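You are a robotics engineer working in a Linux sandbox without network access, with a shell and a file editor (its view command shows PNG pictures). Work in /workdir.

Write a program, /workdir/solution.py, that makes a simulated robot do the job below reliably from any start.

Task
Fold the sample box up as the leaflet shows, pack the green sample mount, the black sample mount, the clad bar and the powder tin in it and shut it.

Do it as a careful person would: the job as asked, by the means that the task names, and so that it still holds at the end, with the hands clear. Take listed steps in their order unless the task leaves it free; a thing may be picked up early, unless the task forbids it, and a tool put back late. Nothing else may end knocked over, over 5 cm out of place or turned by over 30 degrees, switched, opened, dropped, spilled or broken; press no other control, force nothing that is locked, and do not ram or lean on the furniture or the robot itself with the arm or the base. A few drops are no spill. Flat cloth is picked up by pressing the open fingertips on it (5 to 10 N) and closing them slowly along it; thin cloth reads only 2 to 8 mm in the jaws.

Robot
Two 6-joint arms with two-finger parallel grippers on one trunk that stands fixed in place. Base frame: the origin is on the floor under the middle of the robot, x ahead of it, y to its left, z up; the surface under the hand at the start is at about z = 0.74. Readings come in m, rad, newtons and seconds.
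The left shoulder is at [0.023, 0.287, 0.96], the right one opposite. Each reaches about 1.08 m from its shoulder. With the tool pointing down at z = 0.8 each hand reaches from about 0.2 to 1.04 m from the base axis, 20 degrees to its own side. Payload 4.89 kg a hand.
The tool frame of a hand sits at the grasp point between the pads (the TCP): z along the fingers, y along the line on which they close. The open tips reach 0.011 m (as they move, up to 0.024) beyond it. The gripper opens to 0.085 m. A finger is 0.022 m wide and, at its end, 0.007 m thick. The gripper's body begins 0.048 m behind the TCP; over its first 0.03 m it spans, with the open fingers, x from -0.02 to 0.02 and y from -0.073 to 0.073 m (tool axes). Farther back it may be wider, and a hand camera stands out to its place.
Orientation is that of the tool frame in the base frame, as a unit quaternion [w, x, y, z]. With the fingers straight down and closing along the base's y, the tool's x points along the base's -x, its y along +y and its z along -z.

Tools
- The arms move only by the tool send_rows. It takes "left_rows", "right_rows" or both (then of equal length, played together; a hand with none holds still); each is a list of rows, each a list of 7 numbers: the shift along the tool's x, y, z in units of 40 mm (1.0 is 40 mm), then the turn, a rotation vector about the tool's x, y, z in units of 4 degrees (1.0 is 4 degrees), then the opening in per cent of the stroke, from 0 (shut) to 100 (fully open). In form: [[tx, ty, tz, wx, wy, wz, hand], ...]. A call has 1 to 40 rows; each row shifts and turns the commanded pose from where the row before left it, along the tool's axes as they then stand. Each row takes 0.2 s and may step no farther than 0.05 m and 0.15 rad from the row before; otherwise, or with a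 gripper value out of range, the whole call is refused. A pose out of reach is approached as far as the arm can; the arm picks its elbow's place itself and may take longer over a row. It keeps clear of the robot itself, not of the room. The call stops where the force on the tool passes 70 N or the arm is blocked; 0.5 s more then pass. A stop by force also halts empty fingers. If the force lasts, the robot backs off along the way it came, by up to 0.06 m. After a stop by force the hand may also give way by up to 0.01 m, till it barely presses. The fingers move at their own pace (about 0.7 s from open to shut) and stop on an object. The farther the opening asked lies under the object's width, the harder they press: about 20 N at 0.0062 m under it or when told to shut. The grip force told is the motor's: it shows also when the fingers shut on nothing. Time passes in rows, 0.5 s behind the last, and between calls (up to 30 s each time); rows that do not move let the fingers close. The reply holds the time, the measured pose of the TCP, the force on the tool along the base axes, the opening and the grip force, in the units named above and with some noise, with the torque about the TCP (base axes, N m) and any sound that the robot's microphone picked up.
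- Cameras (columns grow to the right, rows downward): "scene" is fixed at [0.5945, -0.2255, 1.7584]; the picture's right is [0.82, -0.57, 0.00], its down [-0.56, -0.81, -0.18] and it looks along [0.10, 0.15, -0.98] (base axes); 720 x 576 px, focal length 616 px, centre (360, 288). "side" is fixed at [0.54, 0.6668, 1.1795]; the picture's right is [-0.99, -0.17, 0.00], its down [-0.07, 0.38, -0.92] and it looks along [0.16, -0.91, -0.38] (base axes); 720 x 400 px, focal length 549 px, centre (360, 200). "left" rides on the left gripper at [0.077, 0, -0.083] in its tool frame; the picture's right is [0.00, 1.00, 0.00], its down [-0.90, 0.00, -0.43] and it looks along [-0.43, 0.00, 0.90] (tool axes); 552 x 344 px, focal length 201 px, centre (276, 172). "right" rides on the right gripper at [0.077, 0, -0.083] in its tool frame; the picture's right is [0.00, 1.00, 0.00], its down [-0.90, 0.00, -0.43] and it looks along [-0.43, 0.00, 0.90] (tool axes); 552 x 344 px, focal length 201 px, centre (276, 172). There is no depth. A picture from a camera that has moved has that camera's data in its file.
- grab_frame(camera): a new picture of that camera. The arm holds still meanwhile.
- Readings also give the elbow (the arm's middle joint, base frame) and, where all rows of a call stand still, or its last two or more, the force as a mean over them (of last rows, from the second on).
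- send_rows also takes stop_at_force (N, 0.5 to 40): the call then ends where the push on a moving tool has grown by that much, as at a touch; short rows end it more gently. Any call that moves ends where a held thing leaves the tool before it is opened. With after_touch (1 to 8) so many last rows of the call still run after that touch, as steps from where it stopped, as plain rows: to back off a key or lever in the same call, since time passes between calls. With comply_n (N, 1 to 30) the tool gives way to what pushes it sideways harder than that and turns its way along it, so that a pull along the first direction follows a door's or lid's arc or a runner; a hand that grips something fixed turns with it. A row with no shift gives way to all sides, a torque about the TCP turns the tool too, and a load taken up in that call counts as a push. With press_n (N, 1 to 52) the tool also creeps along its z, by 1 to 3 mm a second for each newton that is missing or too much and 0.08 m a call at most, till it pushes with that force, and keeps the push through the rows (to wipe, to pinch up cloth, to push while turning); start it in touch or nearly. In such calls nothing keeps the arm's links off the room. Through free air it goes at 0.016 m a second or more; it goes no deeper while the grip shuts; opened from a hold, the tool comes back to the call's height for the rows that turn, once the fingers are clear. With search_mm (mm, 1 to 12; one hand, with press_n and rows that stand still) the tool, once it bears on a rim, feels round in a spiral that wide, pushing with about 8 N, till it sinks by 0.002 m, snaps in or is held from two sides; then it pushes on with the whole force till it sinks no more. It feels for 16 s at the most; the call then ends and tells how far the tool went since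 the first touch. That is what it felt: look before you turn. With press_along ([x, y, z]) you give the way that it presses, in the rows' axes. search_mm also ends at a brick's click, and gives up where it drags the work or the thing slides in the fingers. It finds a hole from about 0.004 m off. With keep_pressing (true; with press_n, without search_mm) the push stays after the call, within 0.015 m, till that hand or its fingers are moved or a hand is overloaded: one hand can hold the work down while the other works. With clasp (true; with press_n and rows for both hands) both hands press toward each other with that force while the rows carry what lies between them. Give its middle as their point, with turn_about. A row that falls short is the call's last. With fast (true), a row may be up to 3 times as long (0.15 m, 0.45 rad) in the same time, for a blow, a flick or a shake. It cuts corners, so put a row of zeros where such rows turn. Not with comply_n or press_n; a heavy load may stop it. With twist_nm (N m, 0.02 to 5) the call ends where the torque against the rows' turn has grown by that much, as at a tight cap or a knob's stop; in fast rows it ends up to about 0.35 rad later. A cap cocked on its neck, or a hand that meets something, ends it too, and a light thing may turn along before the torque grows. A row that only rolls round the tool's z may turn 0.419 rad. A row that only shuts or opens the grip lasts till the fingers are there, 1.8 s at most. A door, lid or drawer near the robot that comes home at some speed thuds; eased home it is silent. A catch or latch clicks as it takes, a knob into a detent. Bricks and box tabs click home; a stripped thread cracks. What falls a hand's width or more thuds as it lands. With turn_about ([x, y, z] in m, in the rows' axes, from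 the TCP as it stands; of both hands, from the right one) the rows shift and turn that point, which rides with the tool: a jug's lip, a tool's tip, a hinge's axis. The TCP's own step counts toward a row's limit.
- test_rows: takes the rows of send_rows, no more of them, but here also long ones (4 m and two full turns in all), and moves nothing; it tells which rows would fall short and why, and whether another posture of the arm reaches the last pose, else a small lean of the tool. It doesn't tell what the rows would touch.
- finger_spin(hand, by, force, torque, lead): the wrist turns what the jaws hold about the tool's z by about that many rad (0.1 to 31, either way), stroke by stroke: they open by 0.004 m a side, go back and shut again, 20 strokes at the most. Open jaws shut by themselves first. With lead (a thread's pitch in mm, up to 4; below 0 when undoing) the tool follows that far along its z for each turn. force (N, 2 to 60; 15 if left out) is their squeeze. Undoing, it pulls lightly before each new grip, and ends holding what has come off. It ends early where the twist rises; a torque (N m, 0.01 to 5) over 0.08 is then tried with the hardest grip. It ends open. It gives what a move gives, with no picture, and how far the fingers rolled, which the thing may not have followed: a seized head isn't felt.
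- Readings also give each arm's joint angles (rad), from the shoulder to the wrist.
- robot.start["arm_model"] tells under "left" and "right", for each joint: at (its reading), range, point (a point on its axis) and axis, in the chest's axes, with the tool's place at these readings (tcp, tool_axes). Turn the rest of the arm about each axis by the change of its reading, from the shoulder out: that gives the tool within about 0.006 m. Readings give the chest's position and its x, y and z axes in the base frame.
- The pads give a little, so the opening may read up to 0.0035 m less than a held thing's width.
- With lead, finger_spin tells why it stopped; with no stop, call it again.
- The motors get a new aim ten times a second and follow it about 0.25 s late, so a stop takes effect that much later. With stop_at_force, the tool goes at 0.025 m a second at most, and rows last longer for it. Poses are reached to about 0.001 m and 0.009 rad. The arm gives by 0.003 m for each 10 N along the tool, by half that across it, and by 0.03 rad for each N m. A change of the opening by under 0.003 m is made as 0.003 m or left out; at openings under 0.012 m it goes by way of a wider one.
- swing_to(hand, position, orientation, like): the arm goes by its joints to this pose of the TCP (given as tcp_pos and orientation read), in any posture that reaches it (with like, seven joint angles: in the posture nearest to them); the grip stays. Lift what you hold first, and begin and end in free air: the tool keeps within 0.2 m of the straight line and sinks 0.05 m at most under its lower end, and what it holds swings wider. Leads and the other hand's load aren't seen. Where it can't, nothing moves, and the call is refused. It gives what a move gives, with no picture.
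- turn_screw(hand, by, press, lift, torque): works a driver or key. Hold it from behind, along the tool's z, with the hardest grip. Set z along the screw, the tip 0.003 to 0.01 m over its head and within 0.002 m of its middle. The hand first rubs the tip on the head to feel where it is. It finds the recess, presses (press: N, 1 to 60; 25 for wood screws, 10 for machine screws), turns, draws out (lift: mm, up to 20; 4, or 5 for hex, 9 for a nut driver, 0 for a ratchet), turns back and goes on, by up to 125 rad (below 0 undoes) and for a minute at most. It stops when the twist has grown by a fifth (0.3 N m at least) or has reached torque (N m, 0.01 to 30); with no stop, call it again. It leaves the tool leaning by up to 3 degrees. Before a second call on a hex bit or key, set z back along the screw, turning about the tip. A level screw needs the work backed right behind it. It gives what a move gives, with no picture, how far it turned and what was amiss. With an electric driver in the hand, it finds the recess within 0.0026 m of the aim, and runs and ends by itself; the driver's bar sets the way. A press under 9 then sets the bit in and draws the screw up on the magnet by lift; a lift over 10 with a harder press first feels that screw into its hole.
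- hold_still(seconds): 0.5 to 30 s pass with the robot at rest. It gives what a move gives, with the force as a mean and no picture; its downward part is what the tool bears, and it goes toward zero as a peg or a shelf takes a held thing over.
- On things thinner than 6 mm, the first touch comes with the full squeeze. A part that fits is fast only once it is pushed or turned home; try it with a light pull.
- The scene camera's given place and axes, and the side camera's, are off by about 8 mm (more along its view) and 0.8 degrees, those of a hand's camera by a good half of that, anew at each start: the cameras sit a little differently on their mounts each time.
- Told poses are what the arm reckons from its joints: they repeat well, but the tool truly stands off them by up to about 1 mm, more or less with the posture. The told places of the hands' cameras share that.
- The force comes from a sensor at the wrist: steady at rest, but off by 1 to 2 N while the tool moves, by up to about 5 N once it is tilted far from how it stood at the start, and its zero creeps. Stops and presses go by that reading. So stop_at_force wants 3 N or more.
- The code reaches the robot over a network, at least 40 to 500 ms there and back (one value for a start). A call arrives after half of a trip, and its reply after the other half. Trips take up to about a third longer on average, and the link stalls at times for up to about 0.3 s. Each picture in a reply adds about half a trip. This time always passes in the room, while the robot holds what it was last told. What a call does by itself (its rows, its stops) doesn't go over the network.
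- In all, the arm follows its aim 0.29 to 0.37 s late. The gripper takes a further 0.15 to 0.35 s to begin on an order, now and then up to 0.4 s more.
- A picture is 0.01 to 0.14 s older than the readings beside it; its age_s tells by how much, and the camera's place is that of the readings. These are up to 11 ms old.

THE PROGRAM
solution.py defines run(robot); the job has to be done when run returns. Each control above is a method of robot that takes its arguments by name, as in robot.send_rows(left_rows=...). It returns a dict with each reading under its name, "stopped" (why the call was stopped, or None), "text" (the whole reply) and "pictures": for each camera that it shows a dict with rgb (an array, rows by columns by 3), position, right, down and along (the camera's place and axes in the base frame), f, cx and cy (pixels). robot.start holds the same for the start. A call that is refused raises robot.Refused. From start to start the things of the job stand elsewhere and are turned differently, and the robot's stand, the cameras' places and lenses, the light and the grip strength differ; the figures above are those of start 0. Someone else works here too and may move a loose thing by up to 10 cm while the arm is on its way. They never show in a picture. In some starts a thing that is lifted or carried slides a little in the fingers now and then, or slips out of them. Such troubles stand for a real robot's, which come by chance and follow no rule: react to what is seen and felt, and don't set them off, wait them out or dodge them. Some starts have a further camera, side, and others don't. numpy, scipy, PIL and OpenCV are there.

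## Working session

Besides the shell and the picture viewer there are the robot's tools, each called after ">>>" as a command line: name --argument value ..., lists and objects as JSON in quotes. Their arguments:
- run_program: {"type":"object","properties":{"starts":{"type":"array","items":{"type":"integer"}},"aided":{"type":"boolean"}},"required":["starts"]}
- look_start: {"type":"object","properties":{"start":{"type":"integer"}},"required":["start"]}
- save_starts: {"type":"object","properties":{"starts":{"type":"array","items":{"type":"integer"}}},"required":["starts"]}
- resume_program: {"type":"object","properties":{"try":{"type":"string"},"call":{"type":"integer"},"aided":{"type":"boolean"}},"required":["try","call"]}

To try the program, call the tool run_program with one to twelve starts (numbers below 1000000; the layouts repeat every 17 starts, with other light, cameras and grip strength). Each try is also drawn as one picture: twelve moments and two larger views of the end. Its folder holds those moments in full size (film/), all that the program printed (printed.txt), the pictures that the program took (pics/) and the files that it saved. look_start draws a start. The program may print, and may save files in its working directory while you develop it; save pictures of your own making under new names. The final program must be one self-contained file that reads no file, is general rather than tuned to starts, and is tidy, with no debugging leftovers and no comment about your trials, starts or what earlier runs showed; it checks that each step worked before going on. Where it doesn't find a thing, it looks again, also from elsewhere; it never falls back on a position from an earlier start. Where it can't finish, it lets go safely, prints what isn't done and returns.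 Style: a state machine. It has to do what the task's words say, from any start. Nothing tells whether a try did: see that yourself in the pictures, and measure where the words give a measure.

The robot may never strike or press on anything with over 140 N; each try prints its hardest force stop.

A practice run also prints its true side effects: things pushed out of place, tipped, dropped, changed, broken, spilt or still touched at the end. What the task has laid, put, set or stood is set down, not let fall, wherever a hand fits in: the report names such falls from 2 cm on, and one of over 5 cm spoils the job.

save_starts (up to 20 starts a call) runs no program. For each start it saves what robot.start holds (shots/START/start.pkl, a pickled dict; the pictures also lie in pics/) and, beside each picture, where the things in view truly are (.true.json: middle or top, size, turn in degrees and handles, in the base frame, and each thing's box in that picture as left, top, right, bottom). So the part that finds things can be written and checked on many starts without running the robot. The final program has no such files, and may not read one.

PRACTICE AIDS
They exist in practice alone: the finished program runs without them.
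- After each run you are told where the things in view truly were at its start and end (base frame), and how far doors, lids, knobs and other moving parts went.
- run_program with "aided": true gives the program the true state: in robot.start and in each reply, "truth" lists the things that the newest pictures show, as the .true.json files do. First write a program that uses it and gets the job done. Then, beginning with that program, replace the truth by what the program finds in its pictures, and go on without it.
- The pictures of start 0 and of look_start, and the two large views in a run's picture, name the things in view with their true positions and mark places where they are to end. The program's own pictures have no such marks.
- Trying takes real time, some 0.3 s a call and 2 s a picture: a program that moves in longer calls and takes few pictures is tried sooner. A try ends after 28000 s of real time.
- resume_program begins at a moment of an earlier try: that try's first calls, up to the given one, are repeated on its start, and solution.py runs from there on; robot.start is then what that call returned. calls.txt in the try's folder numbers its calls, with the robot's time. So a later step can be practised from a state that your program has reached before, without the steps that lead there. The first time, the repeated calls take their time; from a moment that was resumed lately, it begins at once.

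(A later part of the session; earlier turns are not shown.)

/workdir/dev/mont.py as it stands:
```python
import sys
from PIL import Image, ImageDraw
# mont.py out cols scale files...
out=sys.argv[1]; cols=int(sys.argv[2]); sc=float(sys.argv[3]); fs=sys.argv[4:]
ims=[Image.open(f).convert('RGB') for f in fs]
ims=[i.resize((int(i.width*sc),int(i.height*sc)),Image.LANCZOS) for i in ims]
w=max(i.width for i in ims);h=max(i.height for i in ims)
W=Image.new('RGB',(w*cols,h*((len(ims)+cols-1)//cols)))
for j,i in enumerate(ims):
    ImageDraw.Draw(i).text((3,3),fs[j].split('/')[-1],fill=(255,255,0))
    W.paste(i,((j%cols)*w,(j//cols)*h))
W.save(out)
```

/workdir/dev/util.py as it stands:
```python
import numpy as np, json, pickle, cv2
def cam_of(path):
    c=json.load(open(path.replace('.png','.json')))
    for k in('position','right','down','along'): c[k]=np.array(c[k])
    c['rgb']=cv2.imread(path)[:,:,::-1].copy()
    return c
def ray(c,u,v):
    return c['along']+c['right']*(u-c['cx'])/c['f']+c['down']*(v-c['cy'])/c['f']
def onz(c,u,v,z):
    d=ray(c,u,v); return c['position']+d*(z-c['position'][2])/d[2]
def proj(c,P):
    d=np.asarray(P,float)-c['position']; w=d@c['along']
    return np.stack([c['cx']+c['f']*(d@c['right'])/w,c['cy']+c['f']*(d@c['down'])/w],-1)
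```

```bash
cd /workdir; python3 - <<'E'
import pickle,numpy as np,json
s=pickle.load(open('shots/8/start.pkl','rb'))
print([k for k in s])
for h in ('left','right'):
    m=s['arm_model'][h]
    print(h,{k:v for k,v in m.items() if k!='joints'} if isinstance(m,dict) else '')
    for j in (m['joints'] if isinstance(m,dict) and 'joints' in m else m): print('  ',j)
for i in range(17):
    s=pickle.load(open(f'shots/{i}/start.pkl','rb'))
    T={t['name']:t for t in json.load(open(f'shots/{i}/pics/000_scene.true.json'))['things']}
    for c in ('left','right','side'):
        try:
            for t in json.load(open(f'shots/{i}/pics/000_{c}.true.json'))['things']: T.setdefault(t['name'],t)
        except FileNotFoundError: pass
    f=lambda n:('%.2f,%.2f'%tuple(T[n]['centre'][:2]) if n in T else '   -     ')
    print(i,'box',f('sample box'),T['sample box']['yaw']+90,T['sample box']['foot_top_z'][0],'G',f('green sample mount'),'K',f('black sample mount'),'bar',f('clad bar'),'tin',f('powder tin'),'tray',f('scrap tray'),'cone',f('outer cone'),'L',np.round(s['left_tcp_pos'],2),'R',np.round(s['right_tcp_pos'],2),np.round(s['chest position'],3), 'side' in s['pictures'])
E
```

```text
['stopped', 'text', 'clock', 'left_tcp_pos', 'left_orientation', 'left_contact_force', 'left_wrist_torque', 'left_opening', 'left_gripper_force', 'left_joint angles', 'left_elbow', 'right_tcp_pos', 'right_orientation', 'right_contact_force', 'right_wrist_torque', 'right_opening', 'right_gripper_force', 'right_joint angles', 'right_elbow', 'chest position', 'chest axes', 'pictures', 'arm_model']
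left {'at': [0.32376, 0.18256, 0.0, 1.59942, 1.78285, 1.5708, 0.32376], 'range': [[-2.96706, 2.96706], [-1.65806, 1.95477], [0.0, 0.0], [0.03491, 2.86234], [-1.15192, 4.76475], [-2.96706, 2.96706], [-3.05433, 3.05433]], 'point': [[0.06, 0.42, 0.0], [0.0161, 0.2892, 0.0], [0.0161, 0.2892, 0.0], [0.1309, 0.3888, 0.4179], [0.4943, 0.2669, 0.3358], [0.4539, 0.1465, 0.3358], [0.5488, 0.1146, 0.2358]], 'axis': [[0.0, 0.0, -1.0], [0.3181, 0.9481, 0.0], [0.0, 0.0, 0.0], [0.3181, 0.9481, 0.0], [-0.3181, -0.9481, 0.0], [0.9481, -0.3181, 0.0008], [-0.0007, 0.0003, 1.0]], 'slides': [False, False, False, False, False, False, False], 'tcp': [0.5489, 0.1146, 0.0938], 'tool_axes': [[-1.0, 0.0, -0.0007], [0.0, 1.0, -0.0003], [0.0007, -0.0003, -1.0]]}
   at
   range
   point
   axis
   slides
   tcp
   tool_axes
right {'at': [-0.12933, -0.23544, 0.0, 2.11394, 1.87885, 1.57045, -0.12985], 'range': [[-2.96706, 2.96706], [-1.65806, 1.95477], [0.0, 0.0], [0.03491, 2.86234], [-1.15192, 4.76475], [-2.96706, 2.96706], [-3.05433, 3.05433]], 'point': [[0.06, -0.42, 0.0], [0.0778, -0.2832, 0.0], [0.0778, -0.2832, 0.0], [-0.0374, -0.4003, 0.4133], [0.3331, -0.4485, 0.2946], [0.3494, -0.3225, 0.2946], [0.4487, -0.3354, 0.1946]], 'axis': [[0.0, 0.0, 1.0], [0.129, 0.9916, 0.0], [0.0, 0.0, 0.0], [0.129, 0.9916, 0.0], [-0.129, -0.9916, 0.0], [-0.9916, 0.129, -0.0004], [0.0005, 0.0004, -1.0]], 'slides': [False, False, False, False, False, False, False], 'tcp': [0.4487, -0.3353, 0.0526], 'tool_axes': [[-1.0, -0.0006, -0.0005], [-0.0006, 1.0, 0.0004], [0.0005, 0.0004, -1.0]]}
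   at
   range
   point
   axis
   slides
   tcp
   tool_axes
0 box 0.69,-0.12 8.0 0.74 G 0.62,0.07 K 0.67,0.14 bar 0.64,-0.39 tin 0.90,-0.36 tray    -      cone 0.73,0.32 L [0.54 0.15 1.06] R [ 0.58 -0.37  0.99] [0.   0.   0.96] True
1 box 0.73,-0.15 2.0 0.74 G 0.55,0.08 K 0.70,0.05 bar 0.61,-0.36 tin 0.93,-0.35 tray 0.81,0.16 cone 0.73,0.32 L [0.61 0.1  0.98] R [ 0.66 -0.39  1.  ] [-0.    0.    0.96] True
2 box 0.76,-0.21 -22.0 0.74 G 0.77,0.15 K 0.69,-0.01 bar 0.67,-0.39 tin 0.85,-0.47 tray 0.86,0.11 cone 0.78,0.27 L [0.56 0.08 1.05] R [ 0.42 -0.37  1.06] [0.   0.   0.96] True
3 box 0.74,-0.23 7.0 0.74 G 0.60,0.03 K 0.65,-0.04 bar 0.67,-0.48 tin 0.88,-0.45 tray    -      cone 0.78,0.21 L [0.56 0.03 1.08] R [ 0.41 -0.44  0.98] [-0.    0.    0.96] True
4 box 0.66,-0.21 178.0 0.74 G 0.59,0.11 K 0.63,-0.02 bar 0.61,-0.42 tin 0.74,-0.42 tray 0.71,0.11 cone 0.63,0.27 L [0.65 0.05 0.98] R [ 0.48 -0.44  1.02] [-0.    0.    0.96] True
5 box 0.69,-0.21 -19.0 0.74 G 0.68,0.15 K 0.82,-0.03 bar 0.57,-0.44 tin 0.81,-0.47 tray    -      cone 0.73,0.32 L [0.56 0.05 1.07] R [ 0.44 -0.34  0.99] [-0.   -0.    0.96] True
6 box 0.66,-0.21 21.0 0.74 G 0.59,0.04 K 0.68,0.04 bar 0.73,-0.42 tin 0.63,-0.45 tray 0.81,0.11 cone 0.73,0.27 L [0.67 0.04 0.97] R [ 0.53 -0.5   1.01] [-0.    0.    0.96] True
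7 box 0.62,-0.11 -27.0 0.74 G 0.60,0.18 K 0.58,0.11 bar 0.47,-0.34 tin 0.49,-0.48 tray 0.71,0.16 cone 0.63,0.32 L [0.55 0.11 1.03] R [ 0.54 -0.4   1.03] [0.   0.   0.96] True
8 box 0.57,-0.14 13.0 0.74 G 0.59,0.14 K 0.54,0.05 bar 0.53,-0.43 tin 0.74,-0.37 tray 0.71,0.16 cone 0.63,0.32 L [0.55 0.11 1.05] R [ 0.45 -0.34  1.01] [-0.    0.    0.96] True
9 box 0.66,-0.18 -30.0 0.74 G 0.68,0.13 K 0.72,0.02 bar 0.64,-0.49 tin 0.60,-0.38 tray 0.81,0.16 cone 0.73,0.32 L [0.65 0.12 0.99] R [ 0.62 -0.4   1.07] [0.   0.   0.96] True
10 box 0.61,-0.23 26.0 0.74 G 0.47,-0.06 K 0.58,-0.03 bar 0.47,-0.44 tin 0.61,-0.45 tray 0.71,0.06 cone 0.63,0.21 L [ 0.47 -0.04  1.  ] R [ 0.37 -0.42  1.06] [-0.    0.    0.96] True
11 box 0.58,-0.29 -14.0 0.74 G 0.57,-0.00 K 0.47,-0.08 bar 0.63,-0.48 tin 0.77,-0.43 tray 0.71,0.06 cone 0.63,0.21 L [ 0.56 -0.04  0.99] R [ 0.52 -0.46  1.03] [-0.    0.    0.96] True
12 box 0.56,-0.19 25.0 0.74 G 0.54,0.06 K 0.60,0.09 bar 0.66,-0.49 tin 0.58,-0.41 tray 0.71,0.11 cone 0.63,0.27 L [0.55 0.1  0.99] R [ 0.65 -0.46  1.04] [-0.    0.    0.96] True
13 box 0.71,-0.14 3.0 0.74 G 0.62,0.03 K 0.83,0.04 bar 0.58,-0.36 tin 0.74,-0.41 tray 0.81,0.16 cone 0.73,0.32 L [0.55 0.1  1.06] R [ 0.48 -0.43  1.01] [-0.    0.    0.96] True
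14 box 0.67,-0.23 -29.0 0.74 G 0.66,0.08 K 0.60,-0.01 bar 0.57,-0.56 tin 0.66,-0.43 tray 0.76,0.11 cone 0.68,0.27 L [0.66 0.02 1.  ] R [ 0.62 -0.5   1.04] [-0.    0.    0.96] True
15 box 0.73,-0.26 8.0 0.74 G 0.65,-0.03 K 0.86,-0.05 bar 0.97,-0.41 tin 0.59,-0.44 tray 0.86,0.11 cone 0.78,0.27 L [0.56 0.02 1.05] R [ 0.45 -0.4   1.06] [-0.    0.    0.96] True
16 box 0.74,-0.14 27.0 0.74 G 0.56,0.04 K 0.68,0.06 bar 0.72,-0.37 tin 0.62,-0.36 tray 0.81,0.16 cone 0.73,0.32 L [0.64 0.07 1.  ] R [ 0.43 -0.36  1.02] [0.   0.   0.96] True
```

```bash
cd /workdir; python3 dev/mont.py /tmp/m.png 3 0.62 shots/{0,4,7,11,13,15}/pics/000_scene.png
```

```text
(no output)
```

View /tmp/m.png

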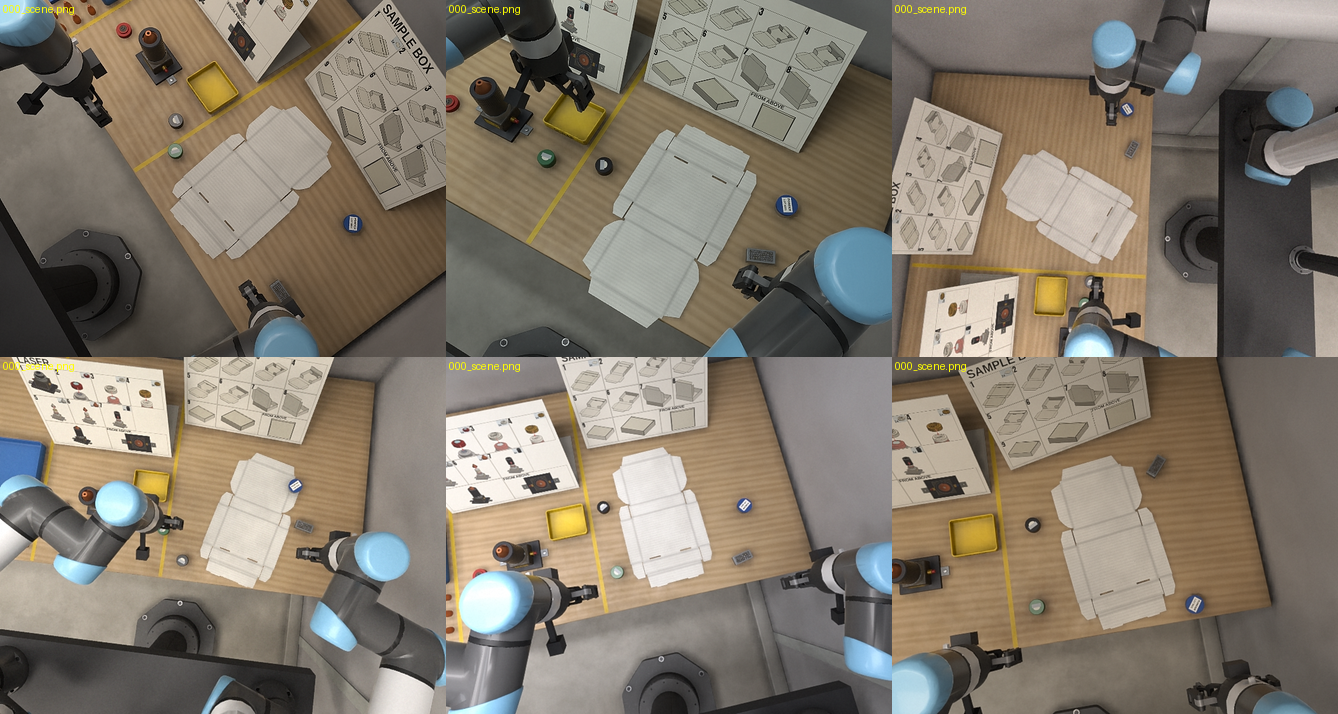

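```bash
cd /workdir; cat > dev/kin.py <<'E'
import numpy as np, pickle
from scipy.spatial.transform import Rotation as Rot
S=pickle.load(open('/workdir/shots/8/start.pkl','rb'))
IDX=[0,1,3,4,5,6]
def rodr(a,t):
    K=np.array([[0,-a[2],a[1]],[a[2],0,-a[0]],[-a[1],a[0],0]]); return np.eye(3)+np.sin(t)*K+(1-np.cos(t))*K@K
class Arm:
    def __init__(s,h,start=S):
        m=start['arm_model'][h]; c=np.array([0,0,0.96]); s.h=h
        s.q0=np.array(m['at'])[IDX]; s.P=np.array(m['point'])[IDX]+c; s.A=np.array(m['axis'])[IDX]; s.A/=np.linalg.norm(s.A,axis=1)[:,None]
        s.lim=np.array(m['range'])[IDX]; s.tcp=np.array(m['tcp'])+c; s.R=np.array(m['tool_axes']).T
        u,_,v=np.linalg.svd(s.R); s.R=u@v
    def fk(s,q):
        R=np.eye(3); t=np.zeros(3); P=[];A=[]
        for i in range(6):
            p=R@s.P[i]+t; a=R@s.A[i]; P.append(p);A.append(a)
            Q=rodr(a,q[i]-s.q0[i]); R=Q@R; t=Q@(t-p)+p
        return R@s.tcp+t,R@s.R,np.array(P),np.array(A)
    def ik(s,p,R,q,it=30):
        q=q.copy()
        for _ in range(it):
            p0,R0,P,A=s.fk(q)
            e=np.r_[p-p0,0.3*Rot.from_matrix(R@R0.T).as_rotvec()]
            if np.abs(e).max()<2e-5: break
            J=np.vstack([np.cross(A,p0-P).T,0.3*A.T])
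            dq=J.T@np.linalg.solve(J@J.T+1e-5*np.eye(6),e); dq*=min(1,0.3/np.abs(dq).max())
            q=np.clip(q+dq,s.lim[:,0],s.lim[:,1])
        return q,np.linalg.norm(e)
    def balls(s,q,g=0):
        p,R,P,A=s.fk(q); out=[]
        def cap(a,b,r,n):
            k=int(np.linalg.norm(b-a)/(r*0.6))+2
            for t in np.linspace(0,1,k): out.append((*(a+(b-a)*t),r,n))
        n=(P[1]-P[0]); n/=np.linalg.norm(n)
        cap(P[1],P[2]+n*0.131,0.058,0); cap(P[2]+n*0.131,P[2]-n*0.02,0.058,0)
        cap(P[2],P[3],0.042,1); cap(P[3]-n*0.015,P[4],0.04,2)
        w=p-R[:,2]*0.242; d=(w-P[4])/np.linalg.norm(w-P[4])
        cap(P[4]-d*0.03,w,0.04,2); cap(w-R[:,2]*0.025,p-R[:,2]*0.11,0.04,3)
        hw=0.025+0.036*g/100
        for sg in(-1,1):
            cap(p+R@[0,sg*0.035,-0.075],p+R@[0,sg*(hw+0.008),-0.05],0.02,4); cap(p+R@[0,sg*hw,-0.035],p+R@[0,sg*(0.0427*g/100+0.004),0.005],0.012,5)
        cap(p+R@[0.077,-0.012,-0.09],p+R@[0.077,0.012,-0.09],0.018,4); cap(p+R@[0.03,0,-0.12],p+R@[0.077,0,-0.11],0.01,4)
        return np.array(out)
def gap(a,b):
    d=np.linalg.norm(a[:,None,:3]-b[None,:,:3],axis=2)-a[:,None,3]-b[None,:,3]
    i,j=np.unravel_index(d.argmin(),d.shape); return d.min(),int(a[i,4]),int(b[j,4])
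E
python3 - <<'E'
import sys; sys.path.insert(0,'dev')
import numpy as np,cv2,json,pickle
from util import *
tiles=[]
for i in range(17):
    c=cam_of(f'shots/{i}/pics/000_scene.png')
    xs=np.arange(1.25,0.35,-0.003); ys=np.arange(0.4,-0.8,-0.003)
    P=np.stack([*np.meshgrid(xs,ys,indexing='ij'),np.full((len(xs),len(ys)),0.74)],-1)
    uv=proj(c,P).astype(np.float32)
    im=cv2.remap(c['rgb'][:,:,::-1],uv[...,0],uv[...,1],cv2.INTER_LINEAR)
    for x in np.arange(0.4,1.25,0.1): cv2.line(im,(0,int((1.25-x)/0.003)),(12,int((1.25-x)/0.003)),(0,0,255),1)
    for y in np.arange(-0.7,0.4,0.1): cv2.line(im,(int((0.4-y)/0.003),288),(int((0.4-y)/0.003),300),(0,0,255) if abs(y)>0.01 else (0,255,0),1)
    cv2.putText(im,str(i),(15,20),0,0.7,(0,255,255),2); tiles.append(im)
tiles+= [tiles[0]*0]*3
cv2.imwrite('/tmp/m.png',np.vstack([np.hstack(tiles[k:k+4]) for k in range(0,20,4)]))
E
```

```text
(no output)
```

View /tmp/m.png

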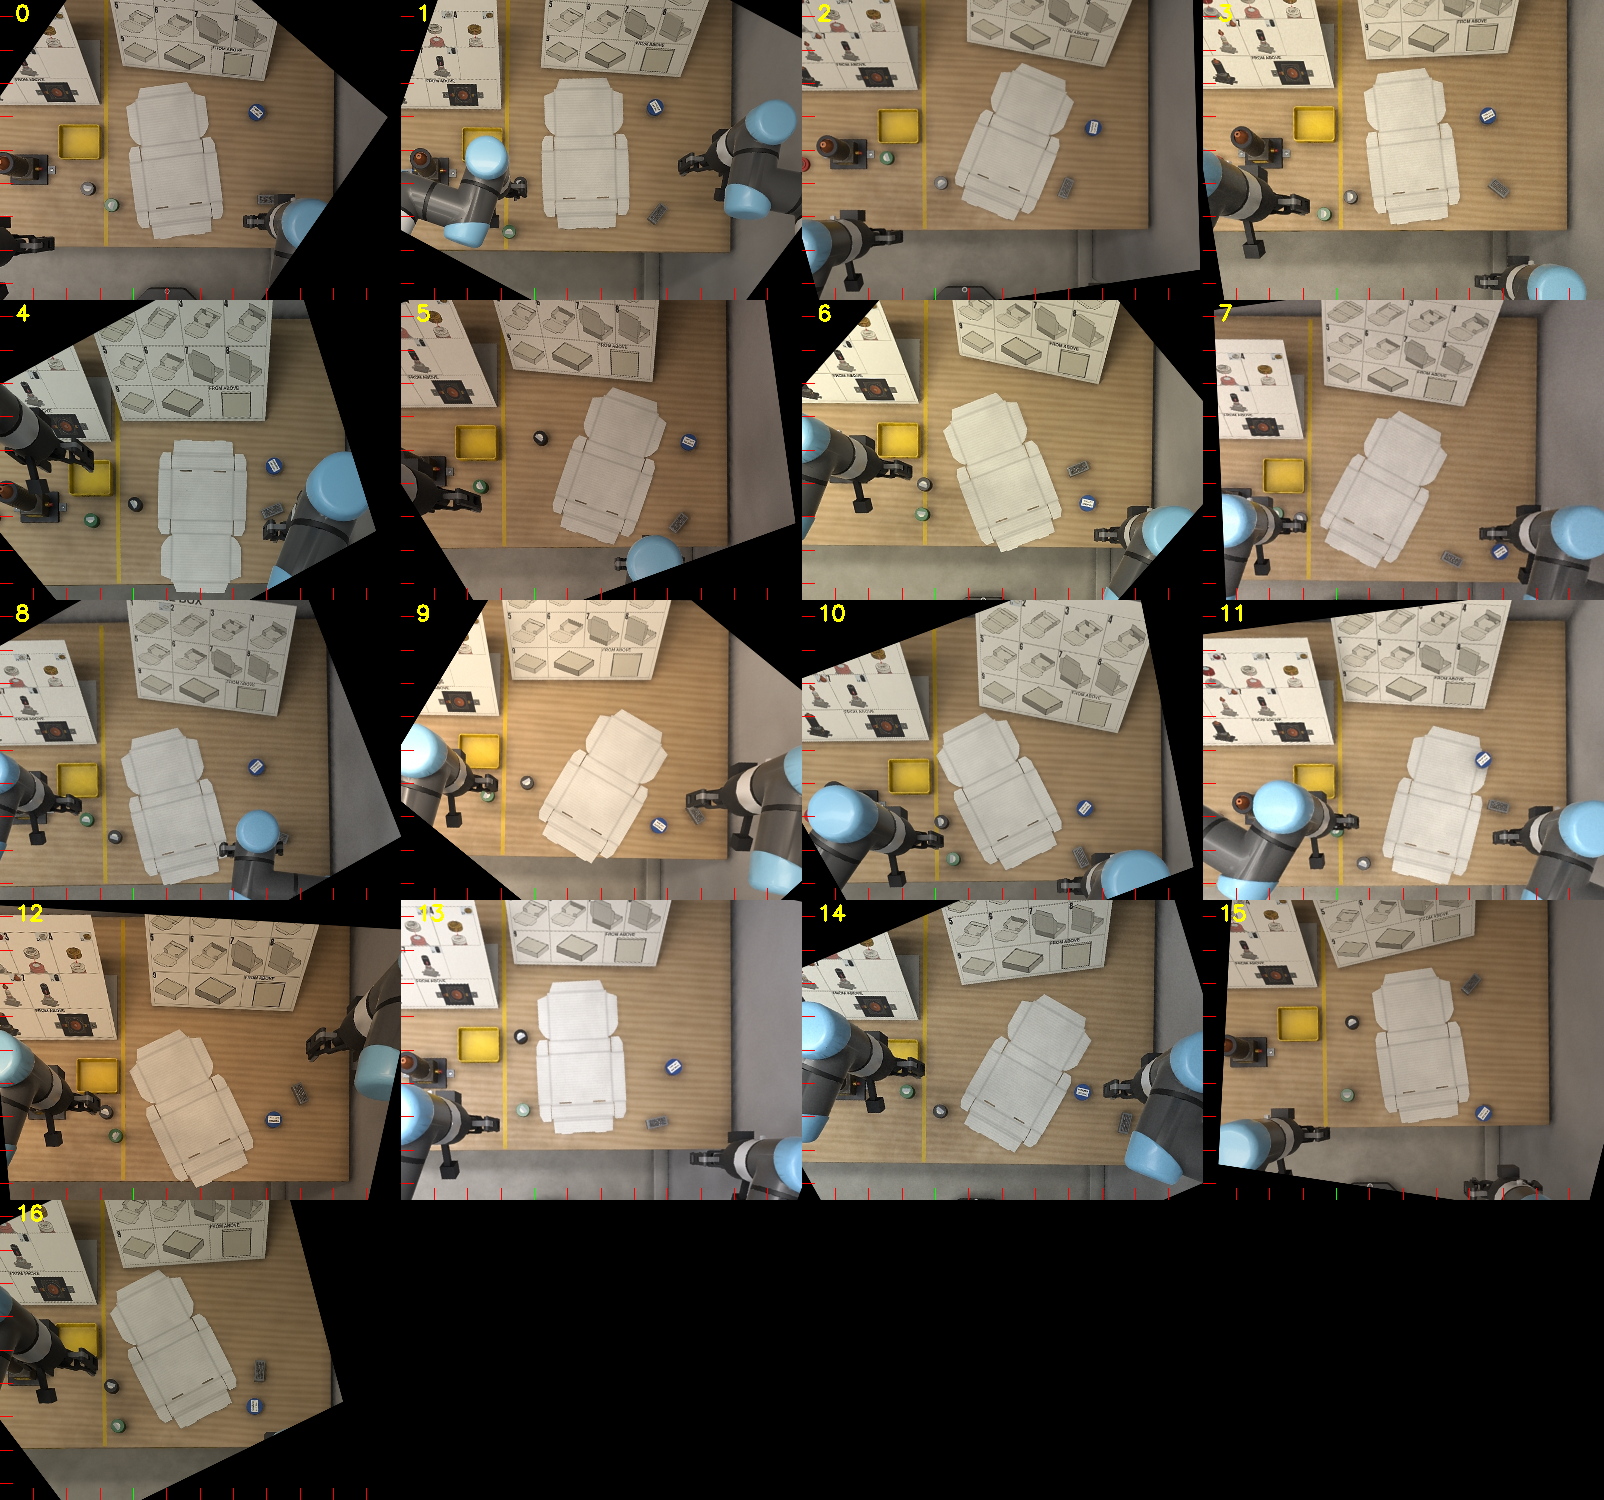

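```bash
cd /workdir; ls; ls dev runs; cat dev/lib.py
```

```text
dev
pics
runs
shots
solution.py
start0
truth_summary.py
dev:
base0.py
kin.py
lib.py
mk.sh
mont.py
util.py

runs:
002_start8
003_start8
004_start8
005_start8
006_start8
007_start8
008_start8
009_start8
010_start8
011_start8
012_start8
013_start8
014_start8
015_start8
016_start8
017_start8
018_start8
019_start8
020_start8
021_start8
022_start8
023_start8
024_start8
025_start8
026_start8
027_start8
028_start8
029_start8
030_start8
031_start8
032_start8
033_start8
034_start8
035_start8
import numpy as np, cv2, json, pickle
from scipy.spatial.transform import Rotation as Rot
np.set_printoptions(precision=4,suppress=True,linewidth=160)
MM=1e-3
def q2R(q): return Rot.from_quat([q[1],q[2],q[3],q[0]]).as_matrix()
def R2q(R):
    x,y,z,w=Rot.from_matrix(R).as_quat(); return [float(w),float(x),float(y),float(z)]
def unit(v): v=np.asarray(v,float); return v/np.linalg.norm(v)
def frame(z,y):
    z=unit(z); y=np.asarray(y,float); y=unit(y-z*(y@z)); return np.stack([np.cross(y,z),y,z],1)
def rot(axis,deg): return Rot.from_rotvec(unit(axis)*np.radians(deg)).as_matrix()
X,Y,Z=np.eye(3)
def tipz(g):
    half=0.0427*g/100
    y=half-0.0057
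    return 0.011+np.sqrt(0.0575**2-y*y)-0.044
def down(cam_deg,lean_to=0,lean=0):
    """tool down, camera side toward heading cam_deg; body leaning toward heading lean_to"""
    a=np.radians(cam_deg); x=np.array([np.cos(a),np.sin(a),0]); R=np.stack([x,np.cross(-Z,x),-Z],1)
    b=np.radians(lean_to); d=np.array([np.cos(b),np.sin(b),0])
    return rot(np.cross(Z,d),lean)@R
def corners(g):
    h=0.0427*g/100; t=tipz(g)
    return np.array([[x,s*y,t] for x in(-.011,.011) for s in(-1,1) for y in(h,h+.007)])
def support(R,g,d,soft=1e-5):
    c=corners(g); v=(c@R.T)@unit(d); return c[v>v.max()-0.0007].mean(0)
class Bot:
    def __init__(s,robot):
        s.r=robot; s.last=robot.start; s.g={};s.p={};s.R={}; s.n=0
        for h in('left','right'):
            s.sync(h); s.g[h]=float(np.clip(s.last[h+'_opening']/0.0853*100,0,100))
            if s.g[h]<2: s.g[h]=0
        s.o=np.zeros(3); s.B=np.eye(3); s.th={}
    def meas(s,h): return np.array(s.last[h+'_tcp_pos']),q2R(s.last[h+'_orientation'])
    def sync(s,h): s.p[h],s.R[h]=s.meas(h)
    def force(s,h): return s.B.T@np.array(s.last[h+'_contact_force'])
    def setbox(s,x,y,yaw):
        s.o=np.array([x,y,0.74]); s.B=rot(Z,yaw)
    def W(s,pt,R,g,off=None):
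        """box-frame point (mm) of tool point off -> world pose"""
        if off is None: off=np.array([0,0,tipz(g)])
        Rw=s.B@R
        return (s.o+s.B@(np.array(pt,float)*MM)-Rw@off,Rw,g)
    def loc(s,h,off=None,cmd=False):
        p,R=(s.p[h],s.R[h]) if cmd else s.meas(h)
        if off is None: off=np.array([0,0,tipz(s.g[h])])
        return s.B.T@(p+R@off-s.o)/MM
    def dense(s,h,way,step,ang):
        out=[]; p0,R0,g0=s.p[h],s.R[h],s.g[h]
        for w in way:
            if not isinstance(w,tuple): step=w*MM; continue
            p,R,g=w
            rv=Rot.from_matrix(R0.T@R).as_rotvec()
            n=int(max(1,np.ceil(np.linalg.norm(p-p0)/step-1e-6),np.ceil(np.linalg.norm(rv)/ang)))
            for i in range(1,n+1): out.append((p0+(p-p0)*i/n,R0@Rot.from_rotvec(rv*i/n).as_matrix(),g0+(g-g0)*i/n))
            p0,R0,g0=p,R,g
        return out
    def go(s,step=0.04,ang=0.14,tag='',left=None,right=None,**k):
        D={h:s.dense(h,w,step,ang) for h,w in(('left',left),('right',right)) if w}
        n=max(map(len,D.values()))
        for d in D.values(): d+= [d[-1]]*(n-len(d))
        for a in range(0,n,40):
            args={}
            for h,d in D.items():
                rows=[]
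                for p,R,g in d[a:a+40]:
                    rows.append([*map(float,s.R[h].T@(p-s.p[h])/0.04),*map(float,np.degrees(Rot.from_matrix(s.R[h].T@R).as_rotvec())/4),float(np.clip(g,0,100))])
                    s.p[h],s.R[h],s.g[h]=p,R,g
                args[h+'_rows']=rows
            s.last=s.r.send_rows(**args,**k); s.n+=1
            extra=[l for l in s.last['text'].split('\n') if not l.startswith(('left_','right_','chest','clock','left joints','right joints'))]
            msg=f'#{s.n} {tag}'
            for h in('left','right'):
                p,R=s.meas(h); e=s.B.T@(p-s.p[h])/MM; ea=np.degrees(Rot.from_matrix(R.T@s.R[h]).magnitude())
                if h in D: msg+=f' | {h[0]} tip {np.round(s.loc(h),1)} e {np.round(e,1)} {ea:.1f} F {np.round(s.force(h),1)} o {s.last[h+"_opening"]*1000:.1f}/{s.last[h+"_gripper_force"]:.0f}'
                elif np.abs(s.force(h)).max()>3: msg+=f' | {h[0]} F {np.round(s.force(h)).astype(int)}'
                if h in D and (s.last['stopped'] or np.linalg.norm(e)>12): s.sync(h)
            print(msg,*[x[:60] for x in extra],s.tr())
            if s.last['stopped']: break
        return s.last
    def tr(s):
        T=s.last.get('truth') or []
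        out=[]
        for t in T:
            if 'now' in t and abs(t['now'])>0.5: out.append(''.join(w[0] for w in t['name'].split()[2:])+':%d'%round(t['now']))
            if t['name']=='sample box': out.append(str(np.round(s.B.T@(np.array(t['centre'])-s.o)/MM))+' %d %d'%(t['yaw'],t['tilt']))
        out=set(out); new=sorted(out-getattr(s,'seen',set())); s.seen=out
        return 'T '+' '.join(new)
    def press(s,h,n=15,d=(0,0,-1),rows=6,shift=(0,0,0)):
        a=s.R[h].T@(s.B@unit(d)); sh=[float(v) for v in s.R[h].T@(s.B@np.array(shift,float))/40]
        s.last=s.r.send_rows(**{h+'_rows':[sh+[0,0,0,s.g[h]]]+[[0,0,0,0,0,0,s.g[h]]]*(rows-1)},press_n=n,keep_pressing=True,press_along=[float(v) for v in a]); s.n+=1
        s.sync(h)
        print(f'#{s.n} press',np.round(s.loc(h),1),np.round(s.force(h),1),[l for l in s.last['text'].split('\n') if not l.startswith(('left_','right_','chest','clock','left joints','right joints'))])
    def wait(s,t):
        s.last=s.r.hold_still(seconds=t); s.n+=1; print(f'#{s.n} wait',t,s.last['clock'],s.force('left'),s.force('right'),s.tr())
    def truebox(s):
        for t in s.last['truth']:
            if t['name']=='sample box': return t
    def snap(s,*cams):
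        for c in cams:
            r=s.r.grab_frame(camera=c); s.n+=1
            for t in r.get('truth',[]) or []: s.th[t['name']]=t
        if r.get('truth'):
            s.last=dict(s.last,truth=r['truth']); print('#%d snap'%s.n,cams,s.tr())
        return r
    def touch(s,h,d,dist,f=4,step=0.003):
        d=s.B@unit(d)
        return s.go(step=step,tag='touch',stop_at_force=f,**{h:[(s.p[h]+d*dist*MM,s.R[h],s.g[h])]})
    def rel(s,h,d,step=0.04,g=None,tag='rel',**k):
        return s.go(step=step,tag=tag,**{h:[(s.p[h]+s.B@np.array(d,float)*MM,s.R[h],s.g[h] if g is None else g)]},**k)

OTHER={'left':'right','right':'left'}
LEAD=np.array([-0.011,0,tipz(0)])
def hold(b,h,x,y,cam,lean=12,n=45,to=None,z=70,fix=True):
    R=down(cam,cam if to is None else to,lean)
    b.go(**{h:[b.W([x,y,z],R,0),b.W([x,y,9],R,0)]})
    b.press(h,n)
    f=b.force(h)
    if fix: b.press(h,n,shift=(f[0]/2.5,f[1]/2.5,0))
def release(b,h,up=60):
    b.rel(h,[0,0,up+15]); b.sync(h)
class Flap:
    def __init__(s,b,H,u,R=None,off=LEAD,g=0):
        s.b=b; s.H=np.array([H[0],H[1],0.]); s.u=np.array([u[0],u[1],0.]); s.off=off; s.g=g
        s.R=down(np.degrees(np.arctan2(u[1],u[0]))) if R is None else R
    def P(s,d,z,g=None): return s.b.W(s.H+s.u*d+Z*z,s.R,s.g if g is None else g,s.off)
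    def A(s,th,r,t=-1.5):
        a=np.radians(th); return s.P(r*np.cos(a)-t*np.sin(a),1.5+r*np.sin(a)+t*np.cos(a))
def pry(b,h,F,L,top,n=15,z0=0.0,still=6):
    b.go(tag='at',**{h:[F.P(L+5,60),F.P(L+5,6),3,F.P(L+5,z0),F.P(L+1,z0)]})
    al=[float(v) for v in b.R[h].T@(b.B@-F.u)]
    k=int(np.ceil(np.radians(top)*L/2.5))
    b.go(tag='pry',press_n=n,press_along=al,**{h:[F.P(L+1,z0)]*still+[F.A(th,L+1,z0-1.5) for th in np.linspace(0,top,k+1)[1:]]})
    b.sync(h)
def overfold(b,h,F,L,top=152,t=7):
    r=L-8.5; a=np.radians(top)
    zt=1.5+L*np.sin(a)-1.5*np.cos(a)
    b.go(tag='out',**{h:[10,F.P(L+6,0.75*L)]})
    b.go(tag='up',**{h:[10,F.P(L+6,5),6,F.P(L-5,7),F.A(35,r),F.A(55,r),F.A(75,r),F.A(95,r)]})
    b.go(tag='over',**{h:[5,F.A(110,r),F.A(125,r+2),F.A(138,r+5),3,F.P(-L-2,zt+1),F.P(-L-2,zt-2)]})
    b.wait(t/2)
    dz=zt-b.loc(h)[2]
    b.rel(h,[0,0,dz*1.3])
    b.wait(t/2)
    b.go(tag='rest',**{h:[10,F.A(135,L-3),F.A(115,L-4),F.A(95,L-5),F.A(75,L-4),F.P(18,L+18)]})
def side(b,h,s,top=152):
    F=Flap(b,(0,s*91.5),(0,s))
    pry(b,h,F,39.5,42)
    overfold(b,h,F,39.5,top)
def ear(b,h,sx,sy,top=160,z=20,r=33,t=5):
    R=down(90*sy)
    def E(th,gap=0):
        a=np.radians(th)
        e=np.array([sx*np.cos(a),-sy*np.sin(a),0]); n=np.array([-sx*np.sin(a),-sy*np.cos(a),0])
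        pt=np.array([sx*73,sy*91.5,z])+e*r-n*(1.5+gap+7*abs(n[0])+11*abs(n[1]))
        return pt
    up=np.array([0,0,40])
    b.go(tag='ear',**{h:[b.W(E(-35,12)+up,R,0),20,b.W(E(-35,12),R,0),10]+[b.W(E(th),R,0) for th in np.linspace(-30,top,14)]})
    b.wait(t)
    b.go(tag='ear',**{h:[15,b.W(E(130),R,0),b.W(E(100),R,0),b.W(E(70),R,0),b.W(E(70)+up,R,0)]})
def rebox(b):
    b.snap('scene')
    T=b.last['truth']; t=b.truebox()
    b.setbox(t['centre'][0],t['centre'][1],13.3 if abs(t['yaw']+77)<0.6 else t['yaw']+90)

def nudge(b,h,s,top=97):
    F=Flap(b,(0,s*91.5),(0,s))
    b.go(tag='nudge',**{h:[F.P(16,60),15,F.P(16,30),4,F.A(top,30)]})
    b.go(tag='nudge',**{h:[10,F.P(16,30),F.P(16,60)]})
def edge(b,h,F,L,z0=0.2):
    b.go(tag='at',**{h:[F.P(L+5,60),F.P(L+5,6),3,F.P(L+5,z0)]})
    b.touch(h,-F.u,10,4)
    d=(b.loc(h,F.off)-F.H)@F.u
    F.H=F.H+F.u*(d-L); print('edge',d-L)
def straddle(b,A,Bp,y=0,cam=-90):
    """inner tip corners: A outside, Bp inside, (x,z) in mm"""
    A=np.array(A,float); Bp=np.array(Bp,float); d=Bp-A
    g=np.linalg.norm(d)/85.3*100; lean=np.degrees(np.arctan2(d[1],d[0])); m=(A+Bp)/2
    return b.W([m[0],y,m[1]],down(cam,180,lean),g)
def fold(b,h,F,L,top=152,pre=7,t=7):
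    edge(b,h,F,L)
    r=L-pre
    b.go(tag='pre',**{h:[3,F.P(r,0.2)]})
    b.go(tag='p1',**{h:[3]+[F.A(th,r,-1.3) for th in (8,16,24,32,40)]})
    b.go(tag='out',**{h:[10,F.P(L+4,0.6*L),F.P(L+4,5),4,F.P(L+3,0.3)]})
    b.go(tag='p2',**{h:[3,F.P(r+2,0.3)]+[F.A(th,r,-1.3) for th in (10,20,30,45,60,75,90)]})
    a=np.radians(top); zt=1.5+L*np.sin(a)-1.5*np.cos(a)
    b.go(tag='over',**{h:[5,F.A(110,r),F.A(125,r+1),F.A(138,r+3),3,F.P(-L-1,zt+1),F.P(-L-1,zt-2)]})
    b.wait(t/2)
    dz=zt-b.loc(h)[2]
    b.rel(h,[0,0,dz*1.3])
    b.wait(t/2)
    b.go(tag='rest',**{h:[8,F.P(-L+6,L+8),20,F.P(-L+6,L+28)]})
FRONT=np.array([0.011,0,tipz(0)])
def lidpt(b,bw,l,d,lean,y=-35,ov=0):
    a=np.radians(bw); t=np.radians(bw+l); n=np.radians(lean)
    x=76.5+39*np.cos(a)+d*np.cos(t)+1.5*np.sin(t)-ov*np.sin(n); z=1.5+39*np.sin(a)+d*np.sin(t)-1.5*np.cos(t)-ov*np.cos(n)
    return b.W([x,y,z],down(180,0,lean),0,FRONT)
def show(b,*names):
    for t in b.last['truth']:
        if any(t['name'].endswith(n) for n in names): print('   ',t['name'][11:],np.round(b.B.T@(np.array(t['centre'])-b.o)/MM),t.get('now'),np.round(b.B.T@(np.array(t.get('pivot',b.o))-b.o)/MM))
def fold2(b,h,F,L,top,pre=7,t=7):
    edge(b,h,F,L)
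    r=L-pre
    b.go(tag='p1',**{h:[3,F.P(r,0.2)]+[F.A(th,r,-1.3) for th in (8,16,24,32,40)]})
    b.go(tag='p2',**{h:[10,F.P(L+4,0.6*L),F.P(L+4,5),4,F.P(L+3,0.3),3,F.P(r+2,0.3)]+[F.A(th,r,-1.3) for th in (10,20,30,45,60,75,90)]+[F.A(th,r) for th in np.linspace(90,top,4)[1:]]})
    b.wait(t)
    b.go(tag='rest',**{h:[8,F.A(95,r),F.P(L,r),20,F.P(L,L+28)]})
def ang(b,n):
    return [t['now'] for t in b.last['truth'] if t['name'].endswith(n)]
def vgrip(b,bw,l,s,tilt,yA,al=30,w=44,ov=0):
    a=np.radians(bw); t=np.radians(bw+l)
    R=rot(Y,tilt)@down(180,-90,al); g=w/85.3*100
    n=np.array([np.sin(t),0,-np.cos(t)])
    A=np.array([76.5+39*np.cos(a)+s*np.cos(t),yA,1.5+39*np.sin(a)+s*np.sin(t)])+1.5*n+R[:,2]*ov
    fx=0.011*np.clip((90-(bw+l-90)-tilt)/5,-1,1)
    return b.W(A,R,g,np.array([fx,np.sign(R[1,1])*w/2000,tipz(g)]))
def wingpush(b,l,y,s=100,h=22):
    t=np.radians(90+l)
    p=np.array([76.5+s*np.cos(t)-h*np.sin(t),y,40.5+s*np.sin(t)+h*np.cos(t)])
    return b.W(p,rot(Y,(90-l)*0.7)@down(90,90,25),0,LEAD)
def pack(b,h,xy,cam,w,dest,dcam=180):
    g=(w+22)/0.853; gc=(w-8)/0.853
    def P(z,g): 
        return (np.array([xy[0],xy[1],0.74+z*MM+tipz(w/0.853)]),down(cam),g)
    b.go(**{h:[P(120,g),P(40,g),10,P(4,g)]+[P(4,g)]*4}); f0=b.force(h)
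    b.go(**{h:[P(4,gc)]*5+[15,P(80,gc)]+[P(80,gc)]*6}); print('weight',b.force(h)-f0)
    off=np.array([0,0,tipz(w/0.853)])
    b.go(**{h:[b.W([*dest,80],down(dcam),gc,off),10,b.W([*dest,7.5],down(dcam),gc,off)]+[b.W([*dest,7.5],down(dcam),(w+9)/0.853,off)]*4+[b.W([*dest,100],down(dcam),(w+9)/0.853,off)]})
def clamp(b,bw,l,y,s=114,h=18):
    a=np.radians(bw); t=np.radians(bw+l); out={}
    x=76.5+39*np.cos(a)+s*np.cos(t)-h*np.sin(t); z=1.5+39*np.sin(a)+s*np.sin(t)+h*np.cos(t)
    return {k:[b.W([x,sg*y,z],down(90*sg,90*sg,25),0,np.array([-0.011,0.007*sg,tipz(0)]))] for k,sg in(('left',1),('right',-1))}
```

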